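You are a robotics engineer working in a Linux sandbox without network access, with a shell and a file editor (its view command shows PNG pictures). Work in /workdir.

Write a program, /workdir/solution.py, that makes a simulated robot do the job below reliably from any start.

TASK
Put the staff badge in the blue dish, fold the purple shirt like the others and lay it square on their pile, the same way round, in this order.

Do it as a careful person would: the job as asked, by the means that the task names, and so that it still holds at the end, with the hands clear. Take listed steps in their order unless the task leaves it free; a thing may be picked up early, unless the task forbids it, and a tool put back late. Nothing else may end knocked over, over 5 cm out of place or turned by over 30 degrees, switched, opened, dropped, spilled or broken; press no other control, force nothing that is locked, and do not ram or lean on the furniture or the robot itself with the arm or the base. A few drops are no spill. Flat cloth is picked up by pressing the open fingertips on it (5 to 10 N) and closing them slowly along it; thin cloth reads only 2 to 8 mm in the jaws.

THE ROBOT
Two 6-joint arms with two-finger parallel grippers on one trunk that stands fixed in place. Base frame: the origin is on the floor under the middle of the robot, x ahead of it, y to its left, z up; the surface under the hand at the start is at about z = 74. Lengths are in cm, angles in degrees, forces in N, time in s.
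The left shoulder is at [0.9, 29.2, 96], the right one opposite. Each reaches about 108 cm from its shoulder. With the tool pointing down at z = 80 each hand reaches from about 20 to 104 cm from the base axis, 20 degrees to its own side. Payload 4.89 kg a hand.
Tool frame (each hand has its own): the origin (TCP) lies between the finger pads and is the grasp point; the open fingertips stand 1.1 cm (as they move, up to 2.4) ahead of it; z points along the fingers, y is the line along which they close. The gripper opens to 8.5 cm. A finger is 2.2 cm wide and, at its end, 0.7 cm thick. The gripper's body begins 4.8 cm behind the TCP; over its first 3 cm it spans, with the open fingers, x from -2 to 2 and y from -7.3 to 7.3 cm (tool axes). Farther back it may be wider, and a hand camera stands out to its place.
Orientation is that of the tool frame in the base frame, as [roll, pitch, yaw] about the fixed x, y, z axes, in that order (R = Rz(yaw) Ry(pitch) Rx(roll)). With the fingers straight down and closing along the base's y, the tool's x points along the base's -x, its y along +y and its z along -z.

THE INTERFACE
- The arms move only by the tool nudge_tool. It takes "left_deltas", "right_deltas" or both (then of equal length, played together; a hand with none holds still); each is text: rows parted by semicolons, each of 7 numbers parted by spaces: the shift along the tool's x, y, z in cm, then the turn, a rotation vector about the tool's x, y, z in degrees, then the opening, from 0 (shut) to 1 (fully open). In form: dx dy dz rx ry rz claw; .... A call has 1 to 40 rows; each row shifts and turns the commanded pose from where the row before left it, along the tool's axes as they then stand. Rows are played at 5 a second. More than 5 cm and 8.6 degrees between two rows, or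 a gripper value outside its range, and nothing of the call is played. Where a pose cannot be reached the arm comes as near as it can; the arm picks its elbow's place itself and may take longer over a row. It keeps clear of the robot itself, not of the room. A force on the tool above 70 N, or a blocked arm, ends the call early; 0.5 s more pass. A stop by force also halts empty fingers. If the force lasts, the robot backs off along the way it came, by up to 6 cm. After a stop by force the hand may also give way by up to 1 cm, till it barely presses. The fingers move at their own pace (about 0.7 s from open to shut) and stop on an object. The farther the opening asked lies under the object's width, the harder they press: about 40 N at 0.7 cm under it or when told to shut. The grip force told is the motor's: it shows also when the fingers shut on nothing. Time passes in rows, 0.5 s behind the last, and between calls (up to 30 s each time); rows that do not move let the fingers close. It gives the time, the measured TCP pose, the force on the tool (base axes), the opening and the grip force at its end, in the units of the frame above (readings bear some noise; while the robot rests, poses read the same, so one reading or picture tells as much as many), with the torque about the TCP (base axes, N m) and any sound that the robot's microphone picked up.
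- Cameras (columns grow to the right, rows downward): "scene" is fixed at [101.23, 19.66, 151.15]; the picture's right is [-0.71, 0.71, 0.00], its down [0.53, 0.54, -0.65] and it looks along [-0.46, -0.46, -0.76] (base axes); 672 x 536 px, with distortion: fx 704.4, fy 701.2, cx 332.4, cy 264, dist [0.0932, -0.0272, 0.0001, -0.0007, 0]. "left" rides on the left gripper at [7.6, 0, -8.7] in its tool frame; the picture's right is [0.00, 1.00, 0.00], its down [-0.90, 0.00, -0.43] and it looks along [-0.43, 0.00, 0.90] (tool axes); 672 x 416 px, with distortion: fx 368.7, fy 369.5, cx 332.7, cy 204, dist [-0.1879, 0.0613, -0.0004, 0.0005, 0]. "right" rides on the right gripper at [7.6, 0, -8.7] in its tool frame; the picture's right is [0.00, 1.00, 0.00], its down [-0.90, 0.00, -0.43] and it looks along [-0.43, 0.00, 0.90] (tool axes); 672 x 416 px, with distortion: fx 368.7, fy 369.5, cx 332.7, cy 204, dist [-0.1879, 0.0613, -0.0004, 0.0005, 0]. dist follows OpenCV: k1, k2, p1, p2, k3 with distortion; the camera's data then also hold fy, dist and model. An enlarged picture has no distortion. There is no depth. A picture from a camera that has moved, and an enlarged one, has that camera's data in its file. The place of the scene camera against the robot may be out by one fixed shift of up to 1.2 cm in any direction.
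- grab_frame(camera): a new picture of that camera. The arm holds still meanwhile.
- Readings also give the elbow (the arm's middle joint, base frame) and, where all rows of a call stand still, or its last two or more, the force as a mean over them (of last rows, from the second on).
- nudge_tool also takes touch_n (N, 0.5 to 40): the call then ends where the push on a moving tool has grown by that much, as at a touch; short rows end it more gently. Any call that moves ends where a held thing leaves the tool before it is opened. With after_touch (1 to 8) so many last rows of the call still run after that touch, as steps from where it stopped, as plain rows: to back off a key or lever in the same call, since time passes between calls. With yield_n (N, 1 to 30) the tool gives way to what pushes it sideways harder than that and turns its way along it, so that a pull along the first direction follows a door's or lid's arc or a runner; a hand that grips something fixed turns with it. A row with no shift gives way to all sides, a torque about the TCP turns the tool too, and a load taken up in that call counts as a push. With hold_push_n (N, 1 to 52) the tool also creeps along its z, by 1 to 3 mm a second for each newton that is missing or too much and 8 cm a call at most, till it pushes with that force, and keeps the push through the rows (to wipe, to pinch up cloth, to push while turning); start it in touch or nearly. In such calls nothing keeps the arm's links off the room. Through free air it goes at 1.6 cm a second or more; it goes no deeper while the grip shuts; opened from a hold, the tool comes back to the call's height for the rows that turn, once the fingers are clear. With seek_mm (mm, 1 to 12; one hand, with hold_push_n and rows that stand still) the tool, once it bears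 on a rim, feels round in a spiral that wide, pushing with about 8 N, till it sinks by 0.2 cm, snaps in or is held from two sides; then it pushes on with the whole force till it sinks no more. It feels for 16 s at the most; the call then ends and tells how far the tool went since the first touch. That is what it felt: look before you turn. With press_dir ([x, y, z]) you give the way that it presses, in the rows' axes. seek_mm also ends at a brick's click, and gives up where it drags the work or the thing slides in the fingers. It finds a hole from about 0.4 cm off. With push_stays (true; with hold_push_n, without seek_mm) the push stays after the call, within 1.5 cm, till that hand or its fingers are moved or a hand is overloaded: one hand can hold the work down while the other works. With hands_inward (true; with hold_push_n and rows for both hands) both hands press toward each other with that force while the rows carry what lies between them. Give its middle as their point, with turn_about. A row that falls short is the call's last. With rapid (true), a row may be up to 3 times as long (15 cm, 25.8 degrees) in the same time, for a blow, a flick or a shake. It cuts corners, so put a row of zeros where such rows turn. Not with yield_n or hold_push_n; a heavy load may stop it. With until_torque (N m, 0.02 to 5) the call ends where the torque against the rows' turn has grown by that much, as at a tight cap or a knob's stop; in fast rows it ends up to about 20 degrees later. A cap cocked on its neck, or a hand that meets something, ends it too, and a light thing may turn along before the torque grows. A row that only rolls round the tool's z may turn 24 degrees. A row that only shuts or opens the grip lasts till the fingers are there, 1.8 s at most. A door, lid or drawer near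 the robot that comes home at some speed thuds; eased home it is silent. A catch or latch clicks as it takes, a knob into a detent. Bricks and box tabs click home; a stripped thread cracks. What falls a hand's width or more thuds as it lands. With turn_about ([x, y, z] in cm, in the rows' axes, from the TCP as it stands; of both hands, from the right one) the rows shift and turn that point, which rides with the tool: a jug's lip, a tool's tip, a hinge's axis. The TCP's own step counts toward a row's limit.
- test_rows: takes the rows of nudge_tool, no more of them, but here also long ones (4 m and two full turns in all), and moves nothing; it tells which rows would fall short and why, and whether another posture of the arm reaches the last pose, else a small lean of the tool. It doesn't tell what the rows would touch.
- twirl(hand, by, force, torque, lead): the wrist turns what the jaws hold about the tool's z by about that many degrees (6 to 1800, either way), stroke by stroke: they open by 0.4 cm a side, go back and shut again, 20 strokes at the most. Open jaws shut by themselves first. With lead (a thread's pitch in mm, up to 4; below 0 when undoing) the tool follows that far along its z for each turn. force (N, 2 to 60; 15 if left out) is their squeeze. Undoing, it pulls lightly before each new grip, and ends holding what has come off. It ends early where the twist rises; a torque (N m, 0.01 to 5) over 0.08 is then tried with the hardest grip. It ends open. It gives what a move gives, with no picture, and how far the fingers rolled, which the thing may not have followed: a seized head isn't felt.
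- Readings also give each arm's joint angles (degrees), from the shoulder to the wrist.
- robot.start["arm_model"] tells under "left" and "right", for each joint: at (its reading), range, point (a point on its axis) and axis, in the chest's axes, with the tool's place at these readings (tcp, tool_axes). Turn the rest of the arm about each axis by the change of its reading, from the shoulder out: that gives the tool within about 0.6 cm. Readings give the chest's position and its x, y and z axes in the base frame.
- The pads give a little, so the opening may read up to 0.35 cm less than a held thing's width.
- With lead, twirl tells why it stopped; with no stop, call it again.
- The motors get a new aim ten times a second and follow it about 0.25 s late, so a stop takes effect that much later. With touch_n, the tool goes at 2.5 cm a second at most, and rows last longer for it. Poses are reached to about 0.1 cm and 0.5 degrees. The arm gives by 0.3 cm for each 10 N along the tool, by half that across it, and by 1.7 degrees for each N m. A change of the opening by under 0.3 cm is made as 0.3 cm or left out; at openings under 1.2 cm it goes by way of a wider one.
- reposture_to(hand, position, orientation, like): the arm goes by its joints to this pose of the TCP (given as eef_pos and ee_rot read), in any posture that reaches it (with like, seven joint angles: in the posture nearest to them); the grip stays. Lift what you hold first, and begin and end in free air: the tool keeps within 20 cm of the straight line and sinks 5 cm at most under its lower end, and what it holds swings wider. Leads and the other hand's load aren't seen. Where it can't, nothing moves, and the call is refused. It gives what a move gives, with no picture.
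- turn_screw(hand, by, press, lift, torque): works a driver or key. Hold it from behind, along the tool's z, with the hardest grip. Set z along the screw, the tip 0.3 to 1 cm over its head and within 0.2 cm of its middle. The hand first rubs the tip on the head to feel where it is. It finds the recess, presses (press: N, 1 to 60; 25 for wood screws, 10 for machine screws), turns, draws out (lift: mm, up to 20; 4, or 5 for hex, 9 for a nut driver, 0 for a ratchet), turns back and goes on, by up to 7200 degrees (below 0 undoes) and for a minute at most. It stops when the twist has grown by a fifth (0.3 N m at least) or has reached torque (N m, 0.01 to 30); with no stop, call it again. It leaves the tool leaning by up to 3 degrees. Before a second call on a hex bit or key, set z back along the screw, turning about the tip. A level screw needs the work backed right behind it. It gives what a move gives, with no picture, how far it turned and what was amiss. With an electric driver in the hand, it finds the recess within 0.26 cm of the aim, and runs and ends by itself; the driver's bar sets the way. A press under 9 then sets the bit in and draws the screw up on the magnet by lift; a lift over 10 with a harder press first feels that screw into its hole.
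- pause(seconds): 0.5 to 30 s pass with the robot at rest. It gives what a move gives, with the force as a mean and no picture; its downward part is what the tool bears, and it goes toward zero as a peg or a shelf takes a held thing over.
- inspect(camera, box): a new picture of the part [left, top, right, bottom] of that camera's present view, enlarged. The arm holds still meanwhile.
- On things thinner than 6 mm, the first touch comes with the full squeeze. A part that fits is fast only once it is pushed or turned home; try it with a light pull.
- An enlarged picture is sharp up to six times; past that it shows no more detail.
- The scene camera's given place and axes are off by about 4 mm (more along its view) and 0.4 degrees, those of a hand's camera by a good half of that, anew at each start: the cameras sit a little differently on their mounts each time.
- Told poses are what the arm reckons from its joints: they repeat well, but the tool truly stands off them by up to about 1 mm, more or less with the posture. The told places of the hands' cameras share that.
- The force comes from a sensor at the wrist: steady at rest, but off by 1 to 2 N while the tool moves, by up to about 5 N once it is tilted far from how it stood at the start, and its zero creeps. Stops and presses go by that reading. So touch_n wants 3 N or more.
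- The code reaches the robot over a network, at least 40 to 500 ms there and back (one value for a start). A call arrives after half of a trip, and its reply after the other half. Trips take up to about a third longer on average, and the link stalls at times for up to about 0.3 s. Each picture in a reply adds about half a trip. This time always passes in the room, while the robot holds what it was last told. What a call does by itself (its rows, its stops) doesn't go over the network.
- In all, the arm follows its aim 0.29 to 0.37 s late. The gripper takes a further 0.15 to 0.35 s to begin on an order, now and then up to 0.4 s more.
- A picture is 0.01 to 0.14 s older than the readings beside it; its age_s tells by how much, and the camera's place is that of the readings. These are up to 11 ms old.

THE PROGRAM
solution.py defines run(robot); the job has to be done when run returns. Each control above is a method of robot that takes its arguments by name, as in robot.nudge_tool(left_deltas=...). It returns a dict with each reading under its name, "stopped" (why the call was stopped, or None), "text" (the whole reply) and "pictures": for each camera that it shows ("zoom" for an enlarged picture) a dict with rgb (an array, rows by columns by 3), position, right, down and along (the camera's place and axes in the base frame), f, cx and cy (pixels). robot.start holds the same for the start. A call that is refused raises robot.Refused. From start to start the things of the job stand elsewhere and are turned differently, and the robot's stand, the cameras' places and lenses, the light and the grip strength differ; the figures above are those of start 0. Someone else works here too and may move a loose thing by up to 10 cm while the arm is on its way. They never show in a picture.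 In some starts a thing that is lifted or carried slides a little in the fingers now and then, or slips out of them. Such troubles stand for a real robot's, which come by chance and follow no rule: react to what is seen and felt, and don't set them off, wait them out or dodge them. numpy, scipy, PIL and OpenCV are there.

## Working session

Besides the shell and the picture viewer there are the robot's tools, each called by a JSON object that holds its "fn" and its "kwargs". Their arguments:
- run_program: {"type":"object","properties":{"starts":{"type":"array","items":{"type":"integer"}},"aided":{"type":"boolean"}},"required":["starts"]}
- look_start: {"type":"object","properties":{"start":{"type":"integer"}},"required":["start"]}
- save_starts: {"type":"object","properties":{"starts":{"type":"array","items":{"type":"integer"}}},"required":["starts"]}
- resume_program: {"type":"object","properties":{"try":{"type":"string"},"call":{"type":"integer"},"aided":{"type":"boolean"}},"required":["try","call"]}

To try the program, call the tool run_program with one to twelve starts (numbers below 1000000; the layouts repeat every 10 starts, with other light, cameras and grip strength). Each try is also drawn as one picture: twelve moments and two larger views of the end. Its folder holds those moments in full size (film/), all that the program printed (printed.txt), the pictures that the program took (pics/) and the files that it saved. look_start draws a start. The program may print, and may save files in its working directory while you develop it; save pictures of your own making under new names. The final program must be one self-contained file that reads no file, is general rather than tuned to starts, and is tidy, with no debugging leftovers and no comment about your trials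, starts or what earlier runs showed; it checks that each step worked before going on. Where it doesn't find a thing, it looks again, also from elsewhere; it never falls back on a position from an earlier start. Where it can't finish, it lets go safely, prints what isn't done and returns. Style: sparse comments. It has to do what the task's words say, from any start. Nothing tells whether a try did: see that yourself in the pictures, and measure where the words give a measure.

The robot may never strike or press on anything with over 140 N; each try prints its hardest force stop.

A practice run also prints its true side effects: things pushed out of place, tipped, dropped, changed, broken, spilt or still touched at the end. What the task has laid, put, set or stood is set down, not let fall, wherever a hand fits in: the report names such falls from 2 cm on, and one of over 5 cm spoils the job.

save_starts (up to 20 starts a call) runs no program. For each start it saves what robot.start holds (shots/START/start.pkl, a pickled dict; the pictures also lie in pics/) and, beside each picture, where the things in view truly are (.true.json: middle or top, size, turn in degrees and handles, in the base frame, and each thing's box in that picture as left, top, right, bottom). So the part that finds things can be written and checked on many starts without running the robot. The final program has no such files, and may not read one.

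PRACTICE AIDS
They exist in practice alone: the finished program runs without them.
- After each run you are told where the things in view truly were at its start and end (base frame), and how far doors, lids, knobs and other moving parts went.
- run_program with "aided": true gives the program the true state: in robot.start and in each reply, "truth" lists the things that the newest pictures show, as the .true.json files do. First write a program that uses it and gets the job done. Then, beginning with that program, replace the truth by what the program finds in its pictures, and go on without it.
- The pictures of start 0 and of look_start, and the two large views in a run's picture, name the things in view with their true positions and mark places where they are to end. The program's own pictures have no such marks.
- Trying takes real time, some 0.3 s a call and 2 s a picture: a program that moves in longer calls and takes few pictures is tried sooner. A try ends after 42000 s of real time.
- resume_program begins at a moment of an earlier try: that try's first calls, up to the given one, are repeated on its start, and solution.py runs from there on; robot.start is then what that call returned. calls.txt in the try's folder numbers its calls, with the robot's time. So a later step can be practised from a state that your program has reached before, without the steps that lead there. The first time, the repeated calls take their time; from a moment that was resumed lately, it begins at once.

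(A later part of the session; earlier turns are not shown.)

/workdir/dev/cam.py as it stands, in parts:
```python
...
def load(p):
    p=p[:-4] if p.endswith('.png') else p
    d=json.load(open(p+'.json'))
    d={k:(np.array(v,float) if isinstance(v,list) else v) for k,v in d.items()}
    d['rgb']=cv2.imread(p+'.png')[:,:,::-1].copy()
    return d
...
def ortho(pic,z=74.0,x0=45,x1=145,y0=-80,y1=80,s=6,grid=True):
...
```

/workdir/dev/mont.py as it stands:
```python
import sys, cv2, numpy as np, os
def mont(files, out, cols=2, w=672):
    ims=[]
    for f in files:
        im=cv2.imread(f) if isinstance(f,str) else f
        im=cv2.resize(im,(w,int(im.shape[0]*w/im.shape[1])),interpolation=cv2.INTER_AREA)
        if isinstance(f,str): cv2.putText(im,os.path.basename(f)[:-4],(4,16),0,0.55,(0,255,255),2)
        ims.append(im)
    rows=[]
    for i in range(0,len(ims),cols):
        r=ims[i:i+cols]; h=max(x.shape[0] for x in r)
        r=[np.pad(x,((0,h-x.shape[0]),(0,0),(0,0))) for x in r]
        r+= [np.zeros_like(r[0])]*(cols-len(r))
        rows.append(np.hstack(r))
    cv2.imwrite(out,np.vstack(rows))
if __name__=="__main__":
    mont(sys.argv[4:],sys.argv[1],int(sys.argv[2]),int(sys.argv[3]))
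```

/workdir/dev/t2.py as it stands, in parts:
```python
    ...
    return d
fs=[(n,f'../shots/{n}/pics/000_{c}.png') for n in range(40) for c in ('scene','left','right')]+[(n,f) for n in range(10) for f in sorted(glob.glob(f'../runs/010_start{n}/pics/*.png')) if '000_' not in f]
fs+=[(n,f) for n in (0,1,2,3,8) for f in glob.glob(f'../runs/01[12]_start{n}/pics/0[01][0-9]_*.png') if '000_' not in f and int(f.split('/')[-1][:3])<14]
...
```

View /workdir/tmp/m1.png

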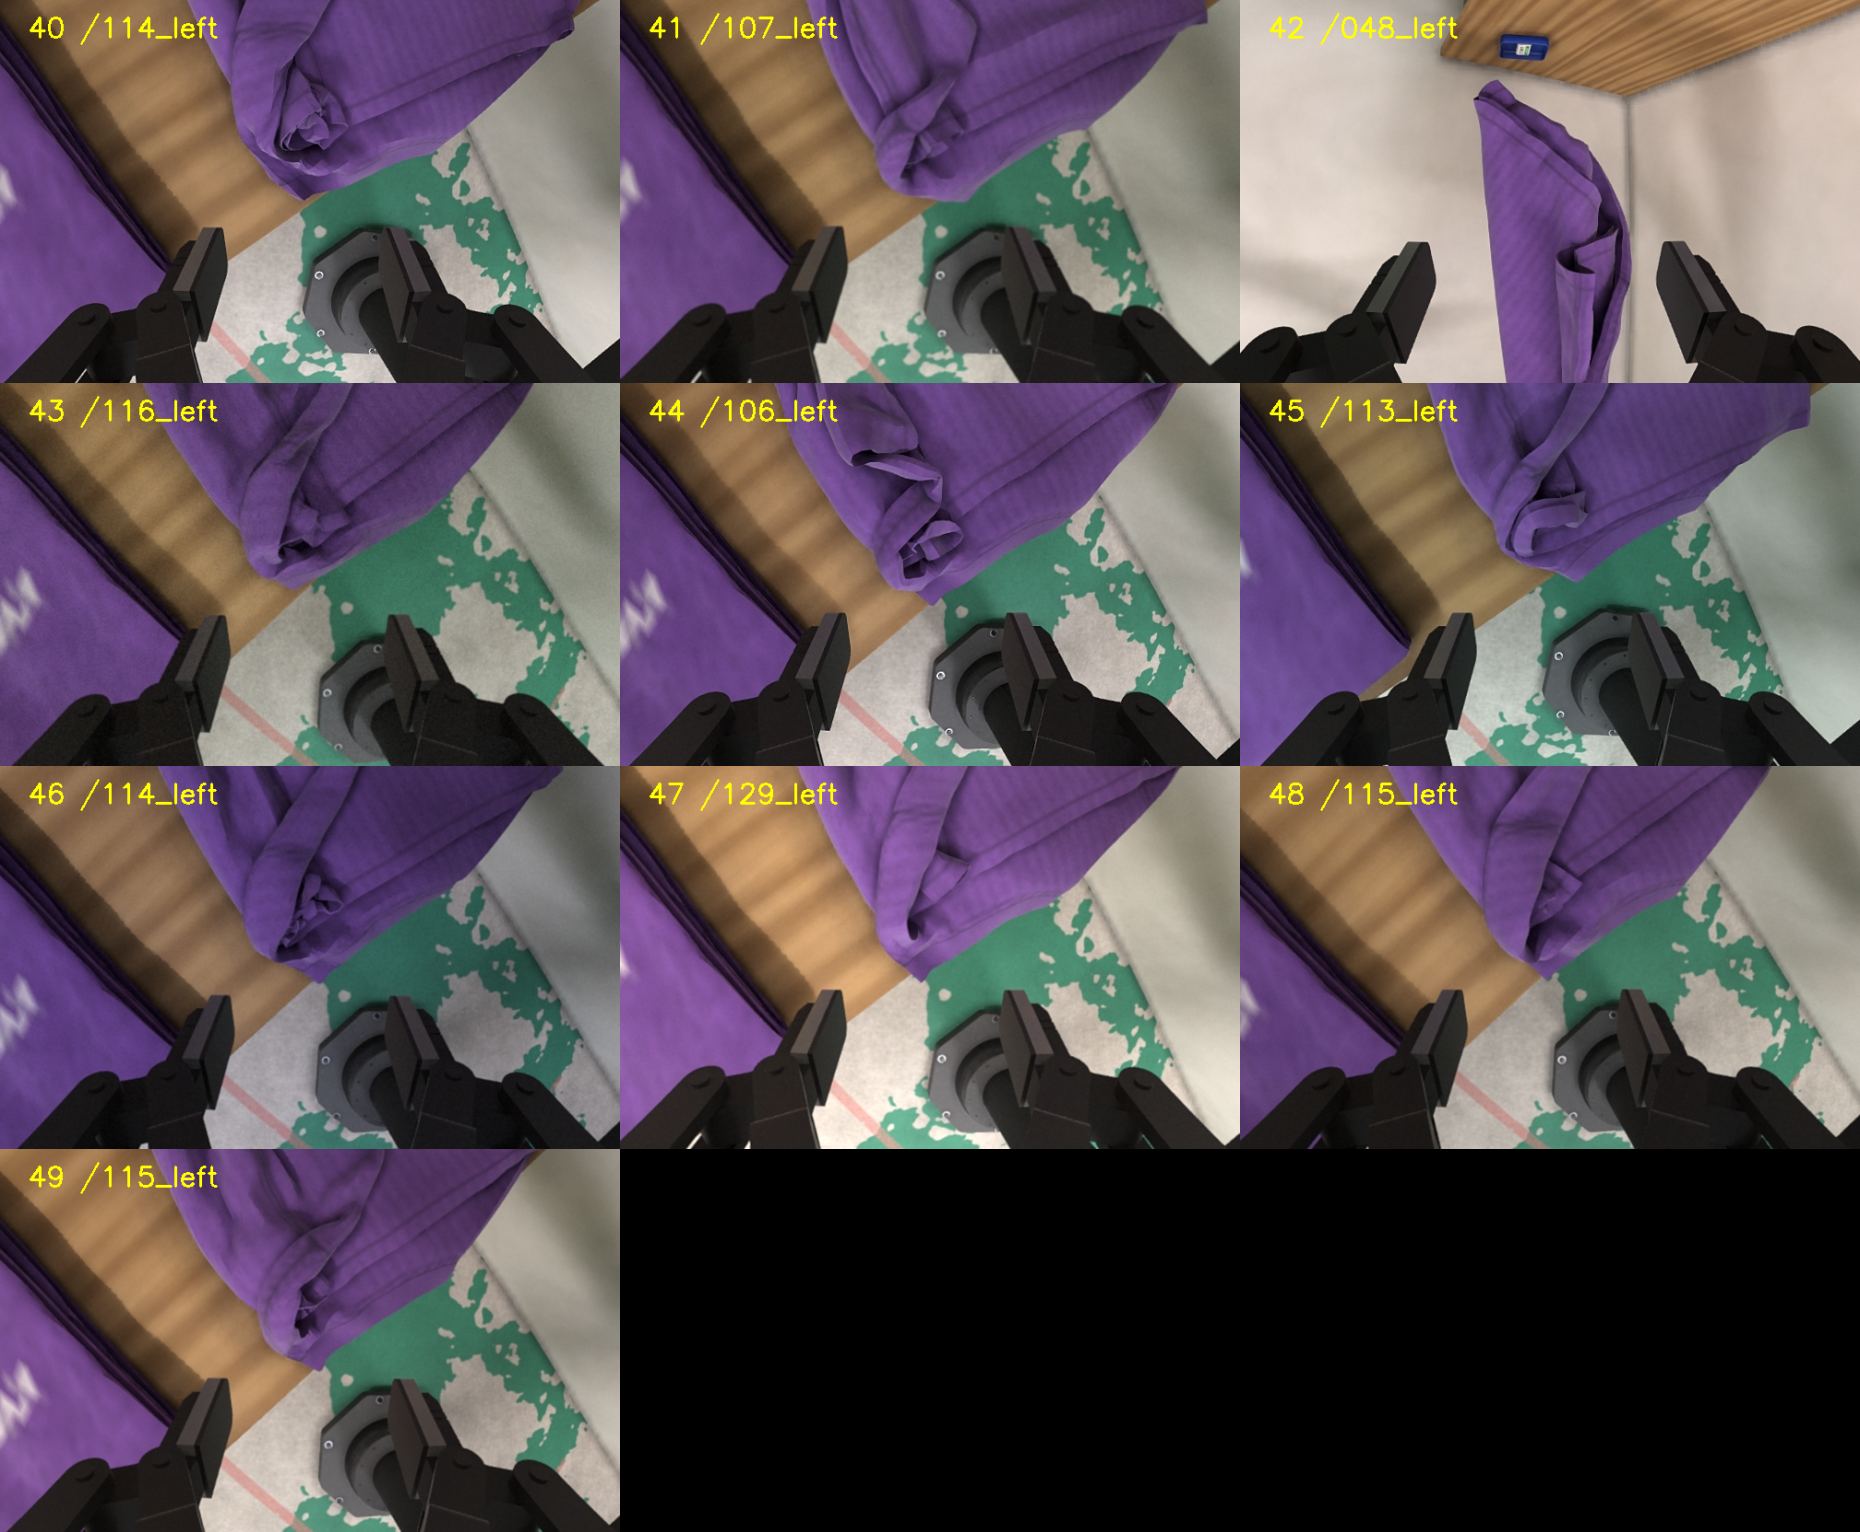

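View /workdir/tmp/m2.png

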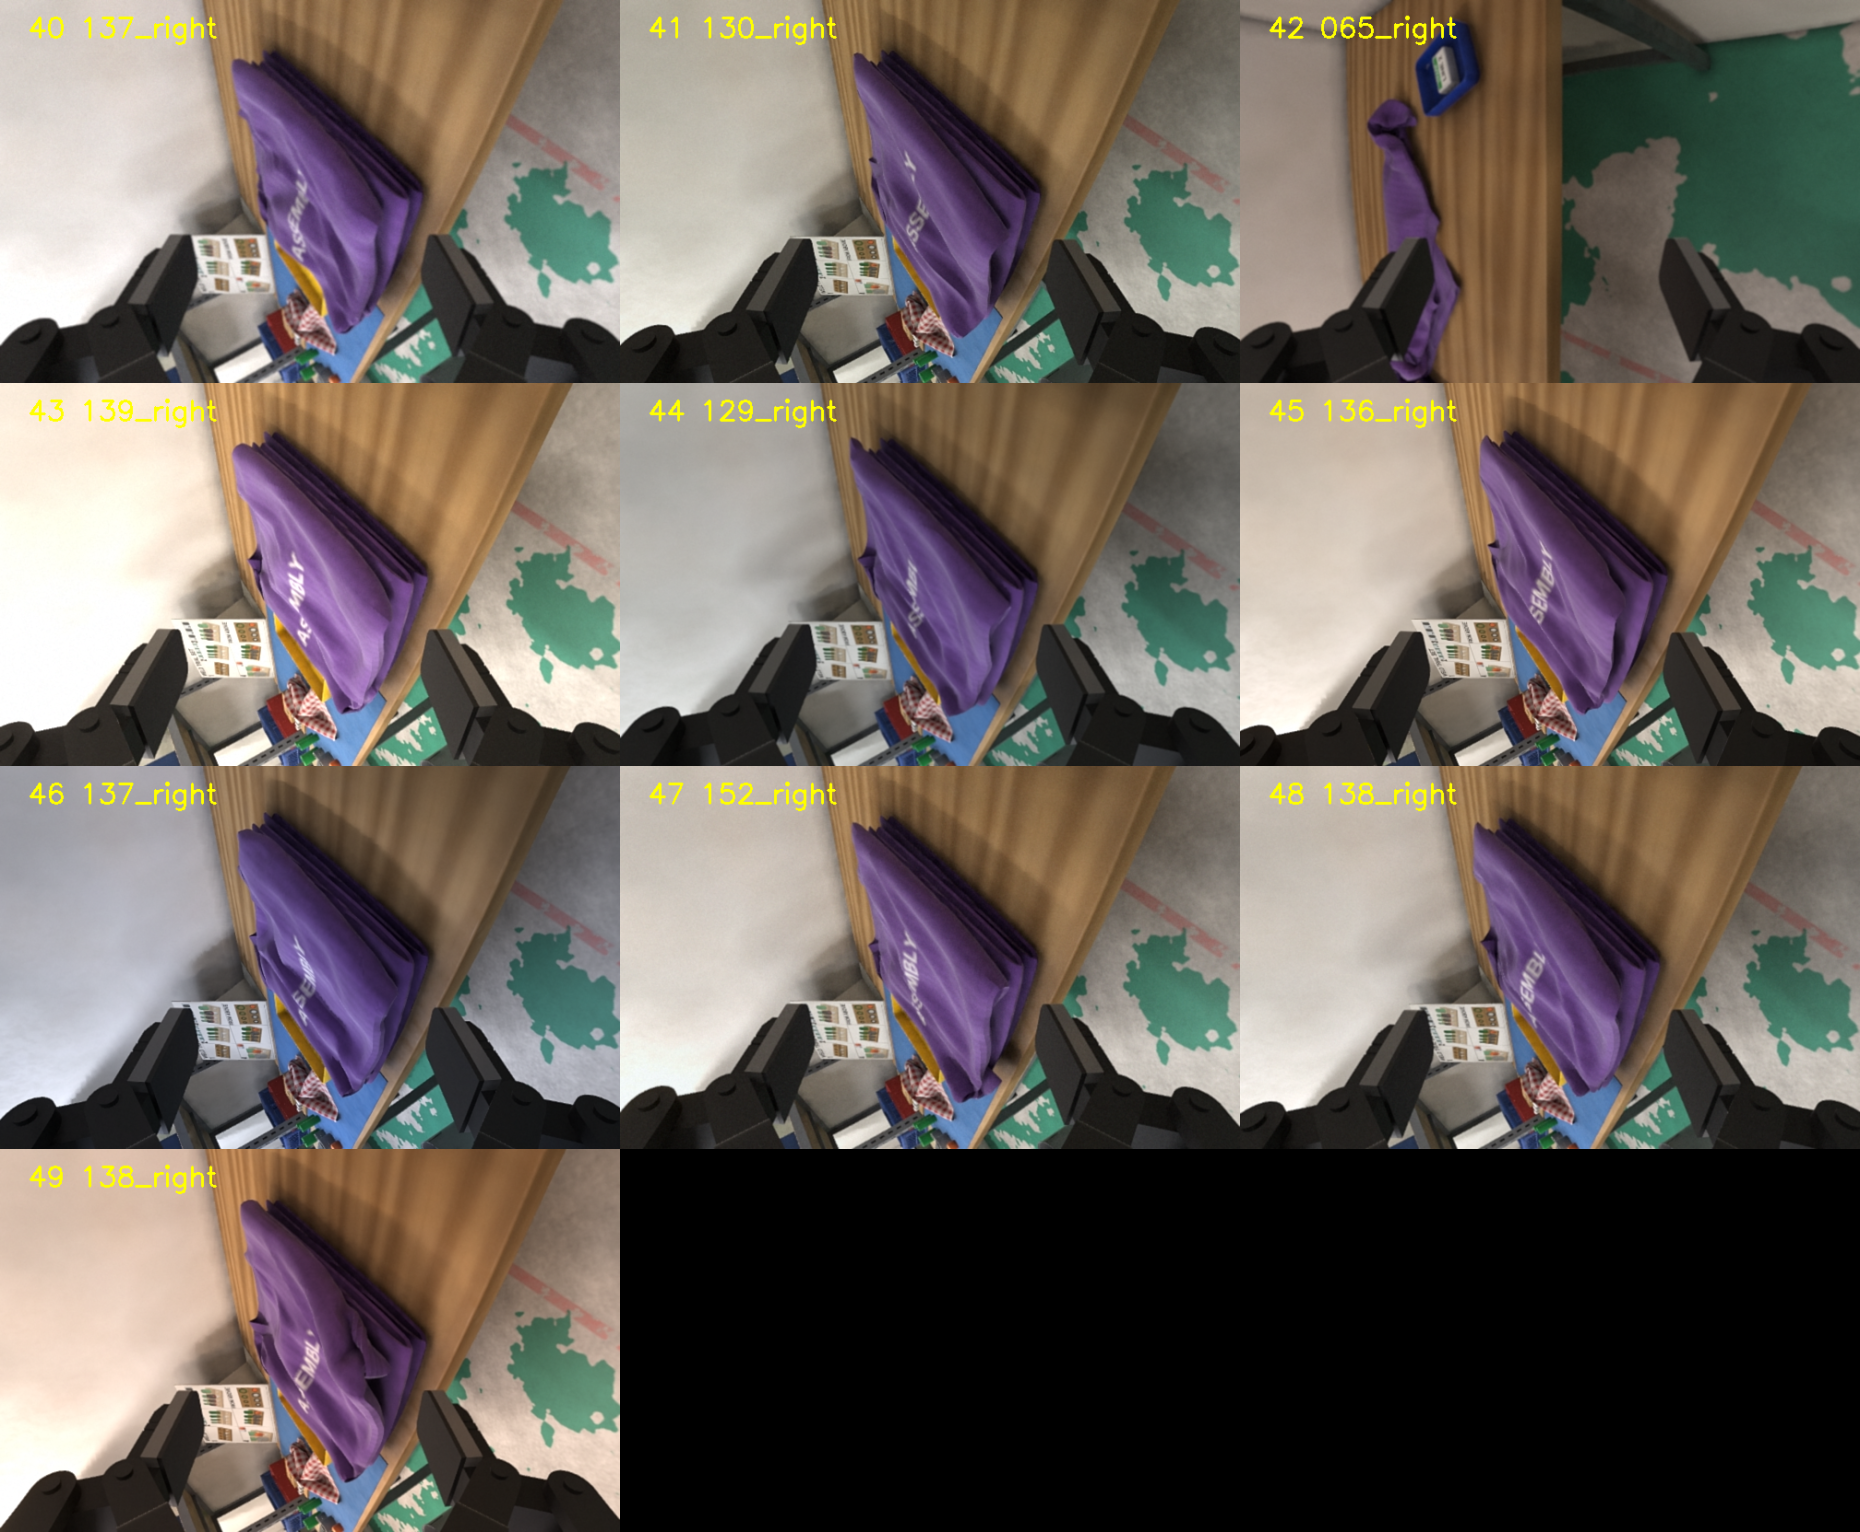

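```bash
cd /workdir/dev; cat fin.py ov.py cam.py; python3 fin.py 020 5; cp ../tmp/m.png ../tmp/m1.png; python3 st.py 020 left -1 3 620 raw; cp ../tmp/m.png ../tmp/m2.png
```

```text
import sys,glob
from cam import *
from mont import mont
OFF={0:(0,0),1:(0,0),5:(0,0),2:(5,-5),7:(5,-5),3:(5,-15),4:(0,-10),6:(0,-10),8:(0,-10),9:(0,-10)}
ims=[]
for d in sorted(glob.glob('../runs/%s_start*'%sys.argv[1])):
    n=int(d.split('start')[-1]); ox,oy=OFF[n%10]
    f=sorted(glob.glob(d+'/pics/*_left.png'))[-2]
    im=ortho(load(f),80.5,54+ox,104+ox,5+oy,55+oy,9)[:,:,::-1].copy()
    cv2.putText(im,str(n),(30,40),0,1,(0,255,255),2)
    ims.append(im)
mont(ims,'../tmp/m.png',int(sys.argv[2]) if len(sys.argv)>2 else 4,450)
import sys,glob
from cam import *
from mont import mont
# ov.py run x0 x1 y0 y1 z cols width names...   (names ending in ! are shown raw)
R='../runs/%s/pics/'%sys.argv[1]; b=list(map(float,sys.argv[2:7]))
ims=[]
for n in sys.argv[9:]:
    f=glob.glob(R+'%03d_*.png'%int(n.strip('!')))[0]
    ims.append(f if n.endswith('!') else ortho(load(f),b[4],*b[:4],9)[:,:,::-1].copy())
mont(ims,'../tmp/m.png',int(sys.argv[7]),int(sys.argv[8]))
import json, cv2, numpy as np
def load(p):
    p=p[:-4] if p.endswith('.png') else p
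    d=json.load(open(p+'.json'))
    d={k:(np.array(v,float) if isinstance(v,list) else v) for k,v in d.items()}
    d['rgb']=cv2.imread(p+'.png')[:,:,::-1].copy()
    return d
def project(pic,P):
    d=np.asarray(P,float)-pic['position']
    z=d@pic['along']; zz=np.maximum(z,1e-3)
    x=d@pic['right']/zz; y=d@pic['down']/zz
    r2=x*x+y*y
    ok=(z>0.5)&(r2<1.9)
    if 'dist' in pic:
        k1,k2,p1,p2,k3=pic['dist']
        f=1+k1*r2+k2*r2*r2+k3*r2**3
        x,y=x*f+2*p1*x*y+p2*(r2+2*x*x), y*f+p1*(r2+2*y*y)+2*p2*x*y
    u=pic['f']*x+pic['cx']; v=pic.get('fy',pic['f'])*y+pic['cy']
    return np.stack([np.where(ok,u,-1e3),np.where(ok,v,-1e3)],-1)
def ortho(pic,z=74.0,x0=45,x1=145,y0=-80,y1=80,s=6,grid=True):
    xs=x1-(np.arange(int((x1-x0)*s))+.5)/s; ys=y1-(np.arange(int((y1-y0)*s))+.5)/s
    P=np.stack(np.broadcast_arrays(xs[:,None],ys[None,:],z),-1)
    uv=project(pic,P).astype(np.float32)
    im=cv2.remap(pic['rgb'],uv[...,0],uv[...,1],cv2.INTER_LINEAR)
    if grid:
        for x in range(int(np.ceil(x0/10))*10,int(x1)+1,10):
            r=int((x1-x)*s); im[r:r+1,::3]=(255,255,255); cv2.putText(im,str(x),(2,r-2),0,.4,(255,255,0),1)
        for y in range(int(np.ceil(y0/10))*10,int(y1)+1,10):
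            c=int((y1-y)*s); im[::3,c:c+1]=(255,255,255); cv2.putText(im,str(y),(c+2,12),0,.4,(255,255,0),1)
    return im
```

View /workdir/tmp/m1.png

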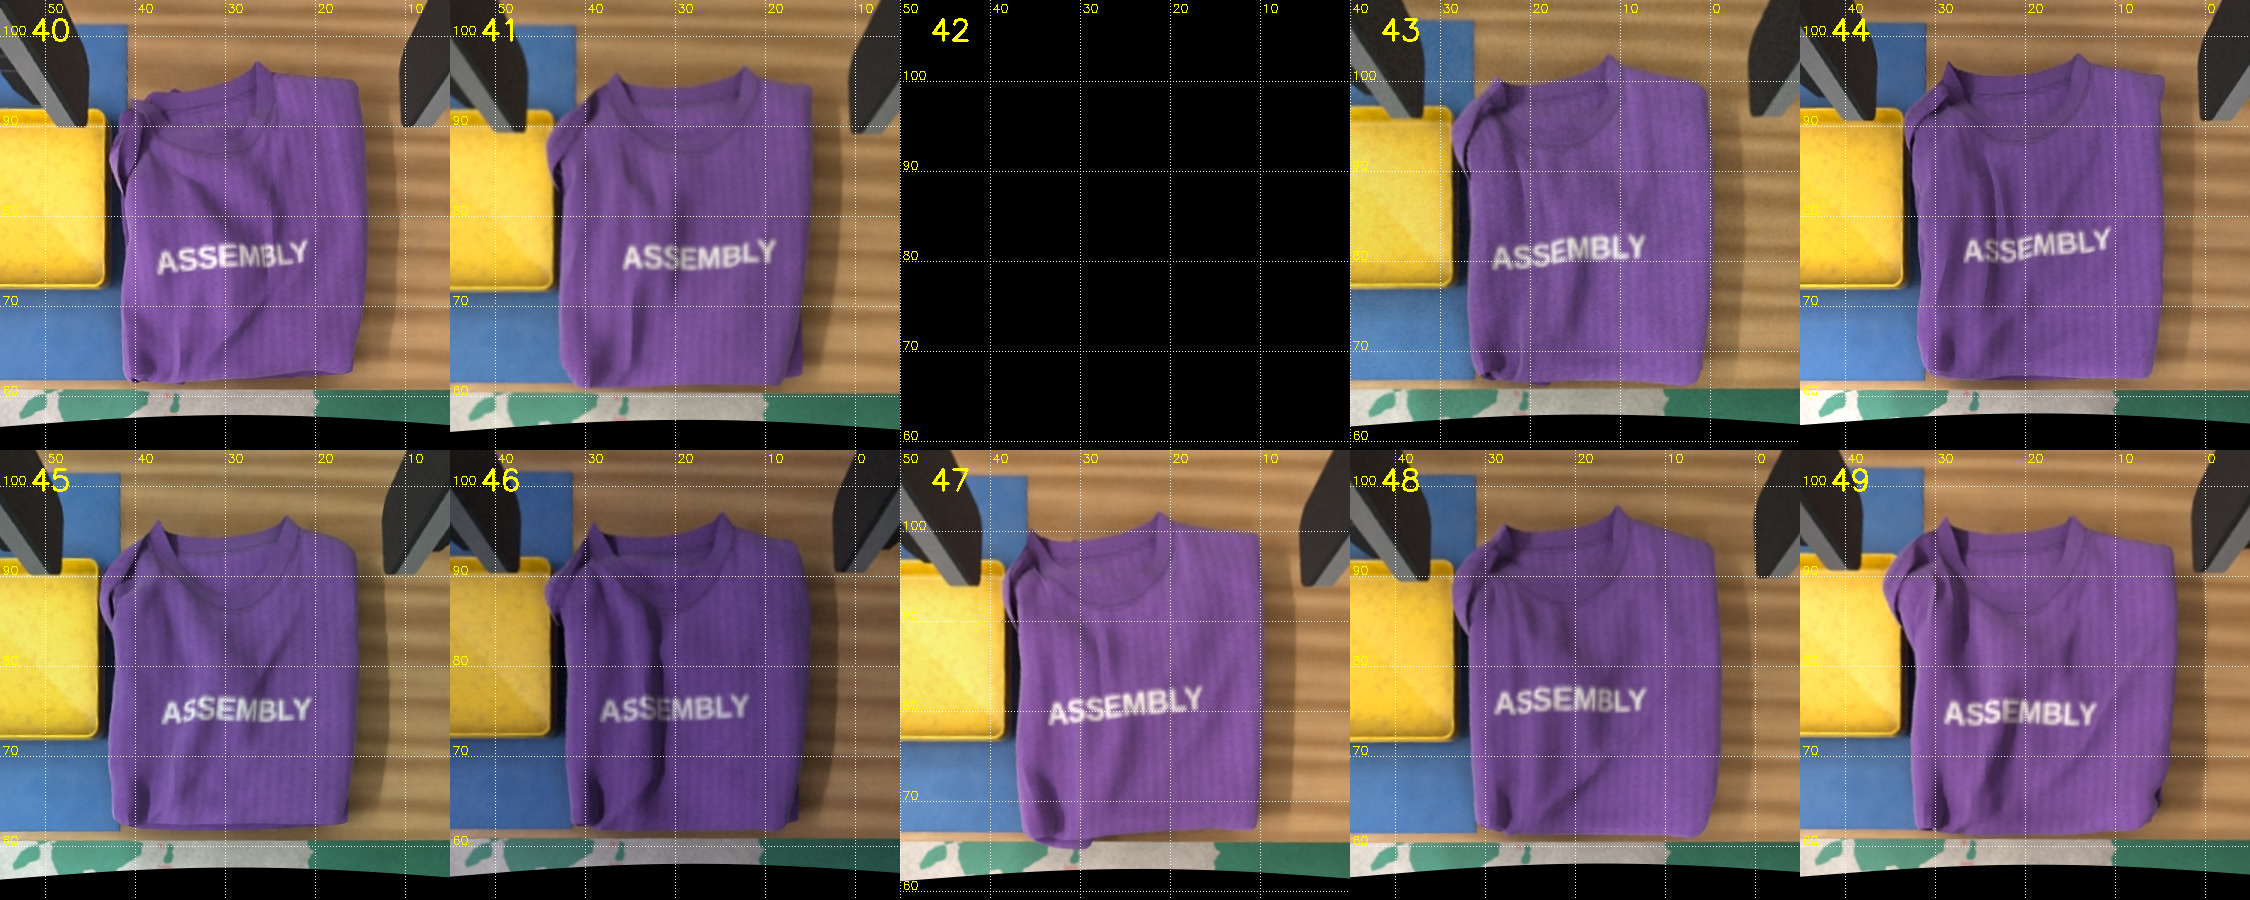

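```bash
cd /workdir/runs; for r in $(ls | cut -c1-3 | sort -u); do n=$(ls -d ${r}_* | wc -l); echo -n "$r n=$n "; for d in ${r}_*; do a=$(grep -m1 " span " $d/printed.txt | awk '{print $3}'); b=$(grep -m1 "hem laid" $d/printed.txt | awk '{print $3}'); c=$(grep -E "^#" $d/printed.txt | tail -1 | awk '{print $2"/"$3}'); echo -n " [$a $b $c]"; done; echo; done | cut -c1-330; nproc
```

```text
002 n=1  [  ]
003 n=1  [  ]
004 n=1  [  ]
005 n=4  [  ] [  ] [  ] [  ]
007 n=12  [  ] [  ] [  ] [  ] [  ] [  ] [  ] [  ] [  ] [  ] [  ] [  ]
008 n=1  [  ]
009 n=1  [  ]
010 n=10  [  ] [  ] [  ] [  ] [  ] [  ] [  ] [  ] [  ] [  ]
011 n=4  [  t58/r733] [  t12/r38] [r1094 r1728 t131/r1797] [r1206  t98/r1631]
012 n=4  [  t12/r36] [r1081  t94/r1585] [r1208  t94/r1705] [r1169  t104/r1702]
013 n=1  [  t94/r1354]
014 n=1  [ r1308 t147/r1399]
015 n=1  [ r1689 t170/r2417]
016 n=1  [  t190/r2138]
017 n=1  [  t221/r2391]
018 n=8  [r1261 r2738 t201/r5518] [r1208 r2653 t202/r5618] [r1393 r2584 t187/r5464] [r1273  t179/r3000] [r1255 r2716 t214/r5513] [r1196 r1929 t167/r4393] [r1402 r2610 t218/r5563] [r1355 r2534 t203/r5475]
019 n=12  [r1731 r3235 t164/r4723] [r1949 r3514 t178/r5741] [r1861 r3390 t171/r5624] [r1859 r3348 t155/r5221] [r2043 r3586 t185/r5371] [r1903 r3876 t230/r7557] [r1810 r3276 t164/r5126] [r1766 r3269 t163/r4814] [r1885 r3466 t195/r5738] [r1835 r3207 t160/r5043] [r1832 r3314 t160/r5142] [r2335 r3772 t196/r6561]
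020 n=10  [r2379 r4185 t243/r9554] [r2670 r4743 t251/r9925] [r2431  t100/r3382] [r2644 r4518 t238/r9725] [r2605 r4546 t260/r10074] [r3284 r5039 t261/r10520] [r2296 r4150 t235/r9923] [r2391 r4245 t262/r9845] [r2651 r4579 t257/r10119] [r2542 r4304 t236/r9888]
2grep: 002_start1/printed.txt: No such file or directory
grep: 002_start1/printed.txt: No such file or directory
grep: 002_start1/printed.txt: No such file or directory
```

```bash
cd /workdir/runs; for d in 018_* 019_* 020_*; do echo -n "$d: "; grep -E " tips | span |hem \{|TROUBLE" $d/printed.txt | sed -E 's/^#[0-9]+ t[0-9]+ r[0-9]+ //; s/\|\| l \([^)]*\) (w[0-9.]+).*/\1/' | tr '\n' ' ' | cut -c1-230; echo; done; cd ../dev; python3 - <<'E'
import glob,re
for d in sorted(glob.glob('../runs/020_*')):
    t=open(d+'/printed.txt').read()
    m=re.search(r'corner \|\|.*\n.*neck \((\S+) (\S+) (\S+)\)',t)
    if m: print(d[-2:], re.search(r"'DEEP': (\d+)",t)[1], round(float(m[2])-float(re.search(r'lane (\S+)',t)[1]),1), m[3], re.search(r'rim (\S+ \S+)',t)[1])
E
python3 st.py 020 left 9 3 620 raw
```

```text
018_start0: tips (((65.0 -16.4 100.0) 9.0 -102.3) ((74.7 -9.1 107.2) 9.0 -90.4)) w8.51 span 61.8 w0.25 hem {left:(4.5 6.1), right:(-36.0 7.6)} w8.51 hem {left:(4.5 6.1), right:(-36.5 5.6)} w8.51 

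018_start1: tips (((62.0 -14.8 98.3) 5.2 -105.8) ((75.2 -8.4 104.7) 5.8 -89.9)) w8.51 span 64.2 w0.24 hem {left:(6.3 6.6), right:(-33.4 6.6)} w8.51 hem {left:(7.3 5.3), right:(-33.2 6.1)} w8.51 

018_start3: tips (((64.6 -18.5 99.6) 8.0 -85.7) ((72.9 -4.6 106.9) 9.0 -71.9)) w8.47 span 63.0 w0.32 hem {left:(-5.7 4.6), right:(-45.7 6.1)} w8.51 

018_start4: tips (((63.9 -14.1 100.1) 6.5 -104.4) ((75.9 -8.9 106.1) 5.2 -88.9)) w8.53 span 63.6 w0.25 hem {left:(-3.7 6.1), right:(-43.2 6.8)} w8.53 hem {left:(-3.7 6.1), right:(-43.7 6.6)} w8.53 hem {left:(-3.9 6.8), right:(-44.2 5.6)} w8.5

018_start5: tips (((64.5 -16.4 99.5) 8.0 -102.6) ((74.9 -8.7 106.6) 5.2 -90.3)) w8.52 span 63.0 w0.29 hem {left:(5.7 6.3), right:(-34.1 7.3)} w8.32 hem {left:(5.7 6.3), right:(-34.8 5.3)} w8.32 

018_start6: tips (((62.5 -15.4 101.2) 6.2 -105.7) ((76.3 -8.2 108.3) 5.8 -88.4)) w8.50 span 63.8 w0.32 hem {left:(-4.9 5.1), right:(-42.7 2.1)} w8.50 

018_start7: tips (((62.5 -16.3 99.8) 6.8 -104.9) ((74.1 -4.8 107.0) 5.8 -69.7)) w8.51 span 62.7 w0.27 hem {left:(-0.9 5.8), right:(-40.7 5.6)} w8.28 

018_start9: tips (((64.2 -17.4 99.5) 9.0 -102.7) ((75.0 -11.0 107.1) 7.0 -90.1)) w8.53 span 63.8 w0.25 hem {left:(-2.3 6.3), right:(-44.0 6.3)} w8.53 

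019_start40: tips (((63.7 -16.9 99.5) 7.5 -103.5) ((75.3 -10.7 107.0) 4.2 -89.9)) w8.48 span 62.8 w0.23 hem {left:(4.9 5.3), right:(-35.1 3.8)} w8.32 

019_start41: tips (((65.1 -17.0 100.1) 9.0 -101.6) ((74.6 -9.3 108.1) 6.2 -90.5)) w8.53 span 61.4 w0.28 hem {left:(5.9 3.6), right:(-34.4 4.3)} w8.31 

019_start42: tips (((65.6 -17.4 99.5) 9.0 -100.9) ((75.9 -6.6 106.7) 9.0 -88.4)) w8.48 span 62.2 w0.40 hem {left:(3.1 4.1), right:(-35.9 4.1)} w8.51 

019_start43: tips (((64.5 -15.8 100.6) 9.0 -102.7) ((76.2 -6.3 107.1) 7.2 -88.0)) w8.46 span 62.7 w0.23 hem {left:(-7.5 4.8), right:(-46.0 4.1)} w8.50 

019_start44: tips (((64.1 -16.9 100.6) 8.0 -102.8) ((75.8 -8.5 107.1) 6.2 -88.9)) w8.52 span 63.0 w0.24 hem {left:(-4.0 3.8), right:(-42.8 1.8)} w8.28 

019_start45: tips (((64.9 -17.0 101.0) 9.0 -102.2) ((73.6 -9.5 109.3) 5.5 -92.2)) w8.51 span 61.9 w0.23 hem {left:(4.3 1.6), right:(-33.2 2.3)} w8.51 hem {left:(5.1 5.1), right:(-33.7 4.1)} w8.51 

019_start46: tips (((69.3 -20.2 100.0) 9.0 -81.3) ((75.0 -6.4 107.7) 9.0 -69.5)) w8.51 span 63.1 w0.23 hem {left:(-4.0 2.3), right:(-43.5 2.3)} w8.51 

019_start47: tips (((65.8 -18.5 100.5) 9.0 -100.7) ((74.9 -7.8 107.9) 7.2 -90.4)) w8.52 span 63.8 w0.24 hem {left:(-0.9 3.8), right:(-40.4 2.1)} w8.28 

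019_start48: tips (((67.5 -18.1 99.4) 9.0 -83.2) ((74.4 -8.9 107.1) 9.0 -91.0)) w8.53 span 63.1 w0.27 hem {left:(-5.6 4.1), right:(-45.3 3.3)} w8.53 

019_start49: tips (((65.3 -18.0 100.9) 8.2 -101.5) ((74.6 -7.2 108.9) 4.5 -90.8)) w8.51 span 63.3 w0.23 hem {left:(-3.7 3.3), right:(-42.9 2.8)} w8.51 

019_start51: tips (((61.0 -14.7 100.7) 5.8 -107.2) ((74.6 -7.6 107.8) 4.8 -90.9)) w8.51 span 60.8 w0.26 hem {left:(4.6 3.8), right:(-35.4 3.8)} w8.51 

019_start53: tips (((61.1 -10.6 99.4) 5.8 -69.5) ((75.8 -6.0 105.0) 5.5 -89.3)) w8.49 span 63.6 w0.25 hem {left:(-5.5 4.3), right:(-44.5 4.3)} w8.53 

020_start40: tips (((65.5 -16.5 100.8) 7.5 -101.8) ((73.4 -3.4 107.5) 5.5 -93.2)) w8.48 span 63.3 w0.23 hem {left:(6.2 2.3), right:(-33.8 2.6)} w8.32 

020_start41: tips (((61.1 -11.4 100.1) 5.5 -69.2) ((74.9 -10.5 106.8) 3.8 -90.2)) w8.53 span 62.4 w0.25 hem {left:(4.9 4.6), right:(-36.6 6.1)} w8.31 

020_start42: tips (((61.5 -12.7 100.5) 4.5 -107.7) ((73.4 -11.0 107.7) 1.2 -92.4)) w8.48 span 62.3 w0.32 hem {left:(1.9 -12.0), right:(-36.1 -12.0)} w8.51 TROUBLE the hem does not lie at the table's edge 

020_start43: tips (((66.3 -15.5 101.2) 9.0 -82.7) ((73.5 -4.3 108.1) 9.0 -69.7)) w8.46 span 62.1 w0.23 hem {left:(-7.5 4.8), right:(-46.7 3.8)} w8.50 

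020_start44: tips (((59.8 -10.7 100.2) 5.5 -71.1) ((75.6 -9.6 106.6) 3.8 -89.5)) w8.52 span 63.4 w0.24 hem {left:(-3.6 3.8), right:(-42.6 2.1)} w8.48 

020_start45: tips (((66.0 -16.0 101.4) 9.0 -101.3) ((73.6 -6.9 109.3) 8.0 -92.1)) w8.51 span 61.2 w0.23 hem {left:(6.3 1.8), right:(-32.2 2.8)} w8.51 

020_start46: tips (((61.0 -13.5 101.1) 5.5 -107.9) ((73.8 -4.6 107.4) 6.0 -69.4)) w8.51 span 62.4 w0.23 hem {left:(-4.4 2.1), right:(-43.1 2.1)} w8.51 

020_start47: tips (((63.9 -16.5 99.7) 9.0 -103.8) ((73.4 -6.3 107.0) 6.5 -93.0)) w8.52 span 63.4 w0.24 hem {left:(0.6 5.3), right:(-38.9 3.3)} w8.52 

020_start48: tips (((63.2 -16.5 100.5) 7.8 -104.1) ((73.5 -3.7 107.2) 6.0 -92.6)) w8.53 span 63.0 w0.27 hem {left:(-4.5 2.6), right:(-43.8 2.3)} w8.53 

020_start49: tips (((69.9 -16.3 101.8) 9.0 -61.5) ((72.9 -2.9 108.8) 9.0 -70.4)) w8.51 span 62.6 w0.23 hem {left:(-3.5 2.3), right:(-42.5 2.8)} w8.51 

40 0 1.3 64.3 24.5 25.8
41 14 -0.3 66.5 23.8 26.8
43 0 4.6 66.5 25.2 26.5
44 14 3.1 66.7 23.8 27.3
45 14 -1.2 67.5 23.8 27.5
46 0 0.9 65.2 23.6 26.3
47 0 4.0 67.0 25.2 26.5
48 14 2.0 65.6 23.5 27.1
49 14 1.1 66.7 24.2 26.8Traceback (most recent call last):
  File "/workdir/dev/st.py", line 11, in <module>
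    f=fs[int(k)]
      ~~^^^^^^^^
IndexError: list index out of range
```

```bash
cd /workdir/dev; python3 - <<'E'
import glob,re,cv2
from cam import *
from mont import mont
ims=[]
for d in sorted(glob.glob('../runs/020_*')):
    fs=sorted(glob.glob(d+'/pics/*.png'))
    sc=[i for i,f in enumerate(fs) if 'scene' in f]
    if len(sc)<6: continue
    i=sc[3]
    assert 'left' in fs[i+1]
    t=open(d+'/printed.txt').read(); lane=float(re.search(r'lane (\S+)',t)[1]); e=float(re.search(r'survey \S+ (\S+)',t)[1])
    a=cv2.rotate(cv2.imread(fs[i+1]),cv2.ROTATE_90_COUNTERCLOCKWISE)
    cv2.putText(a,d[-2:],(30,40),0,1,(0,255,255),2)
    ims.append(a)
mont(ims,'../tmp/m1.png',5,400)
ims=[]
for d in sorted(glob.glob('../runs/020_*')):
    fs=sorted(glob.glob(d+'/pics/*.png'))
    sc=[i for i,f in enumerate(fs) if 'scene' in f]
    if len(sc)<6: continue
    i=sc[3]
    t=open(d+'/printed.txt').read(); lane=float(re.search(r'lane (\S+)',t)[1]); e=float(re.search(r'survey \S+ (\S+)',t)[1])
    a=ortho(load(fs[i+2]),75,e-8,e+34,lane-28,lane+36,9)[:,:,::-1].copy()
    cv2.putText(a,d[-2:],(30,40),0,1,(0,255,255),2)
    ims.append(a)
mont(ims,'../tmp/m2.png',3,600)
E
```

```text
Traceback (most recent call last):
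  File "<stdin>", line 10, in <module>
AssertionError
```

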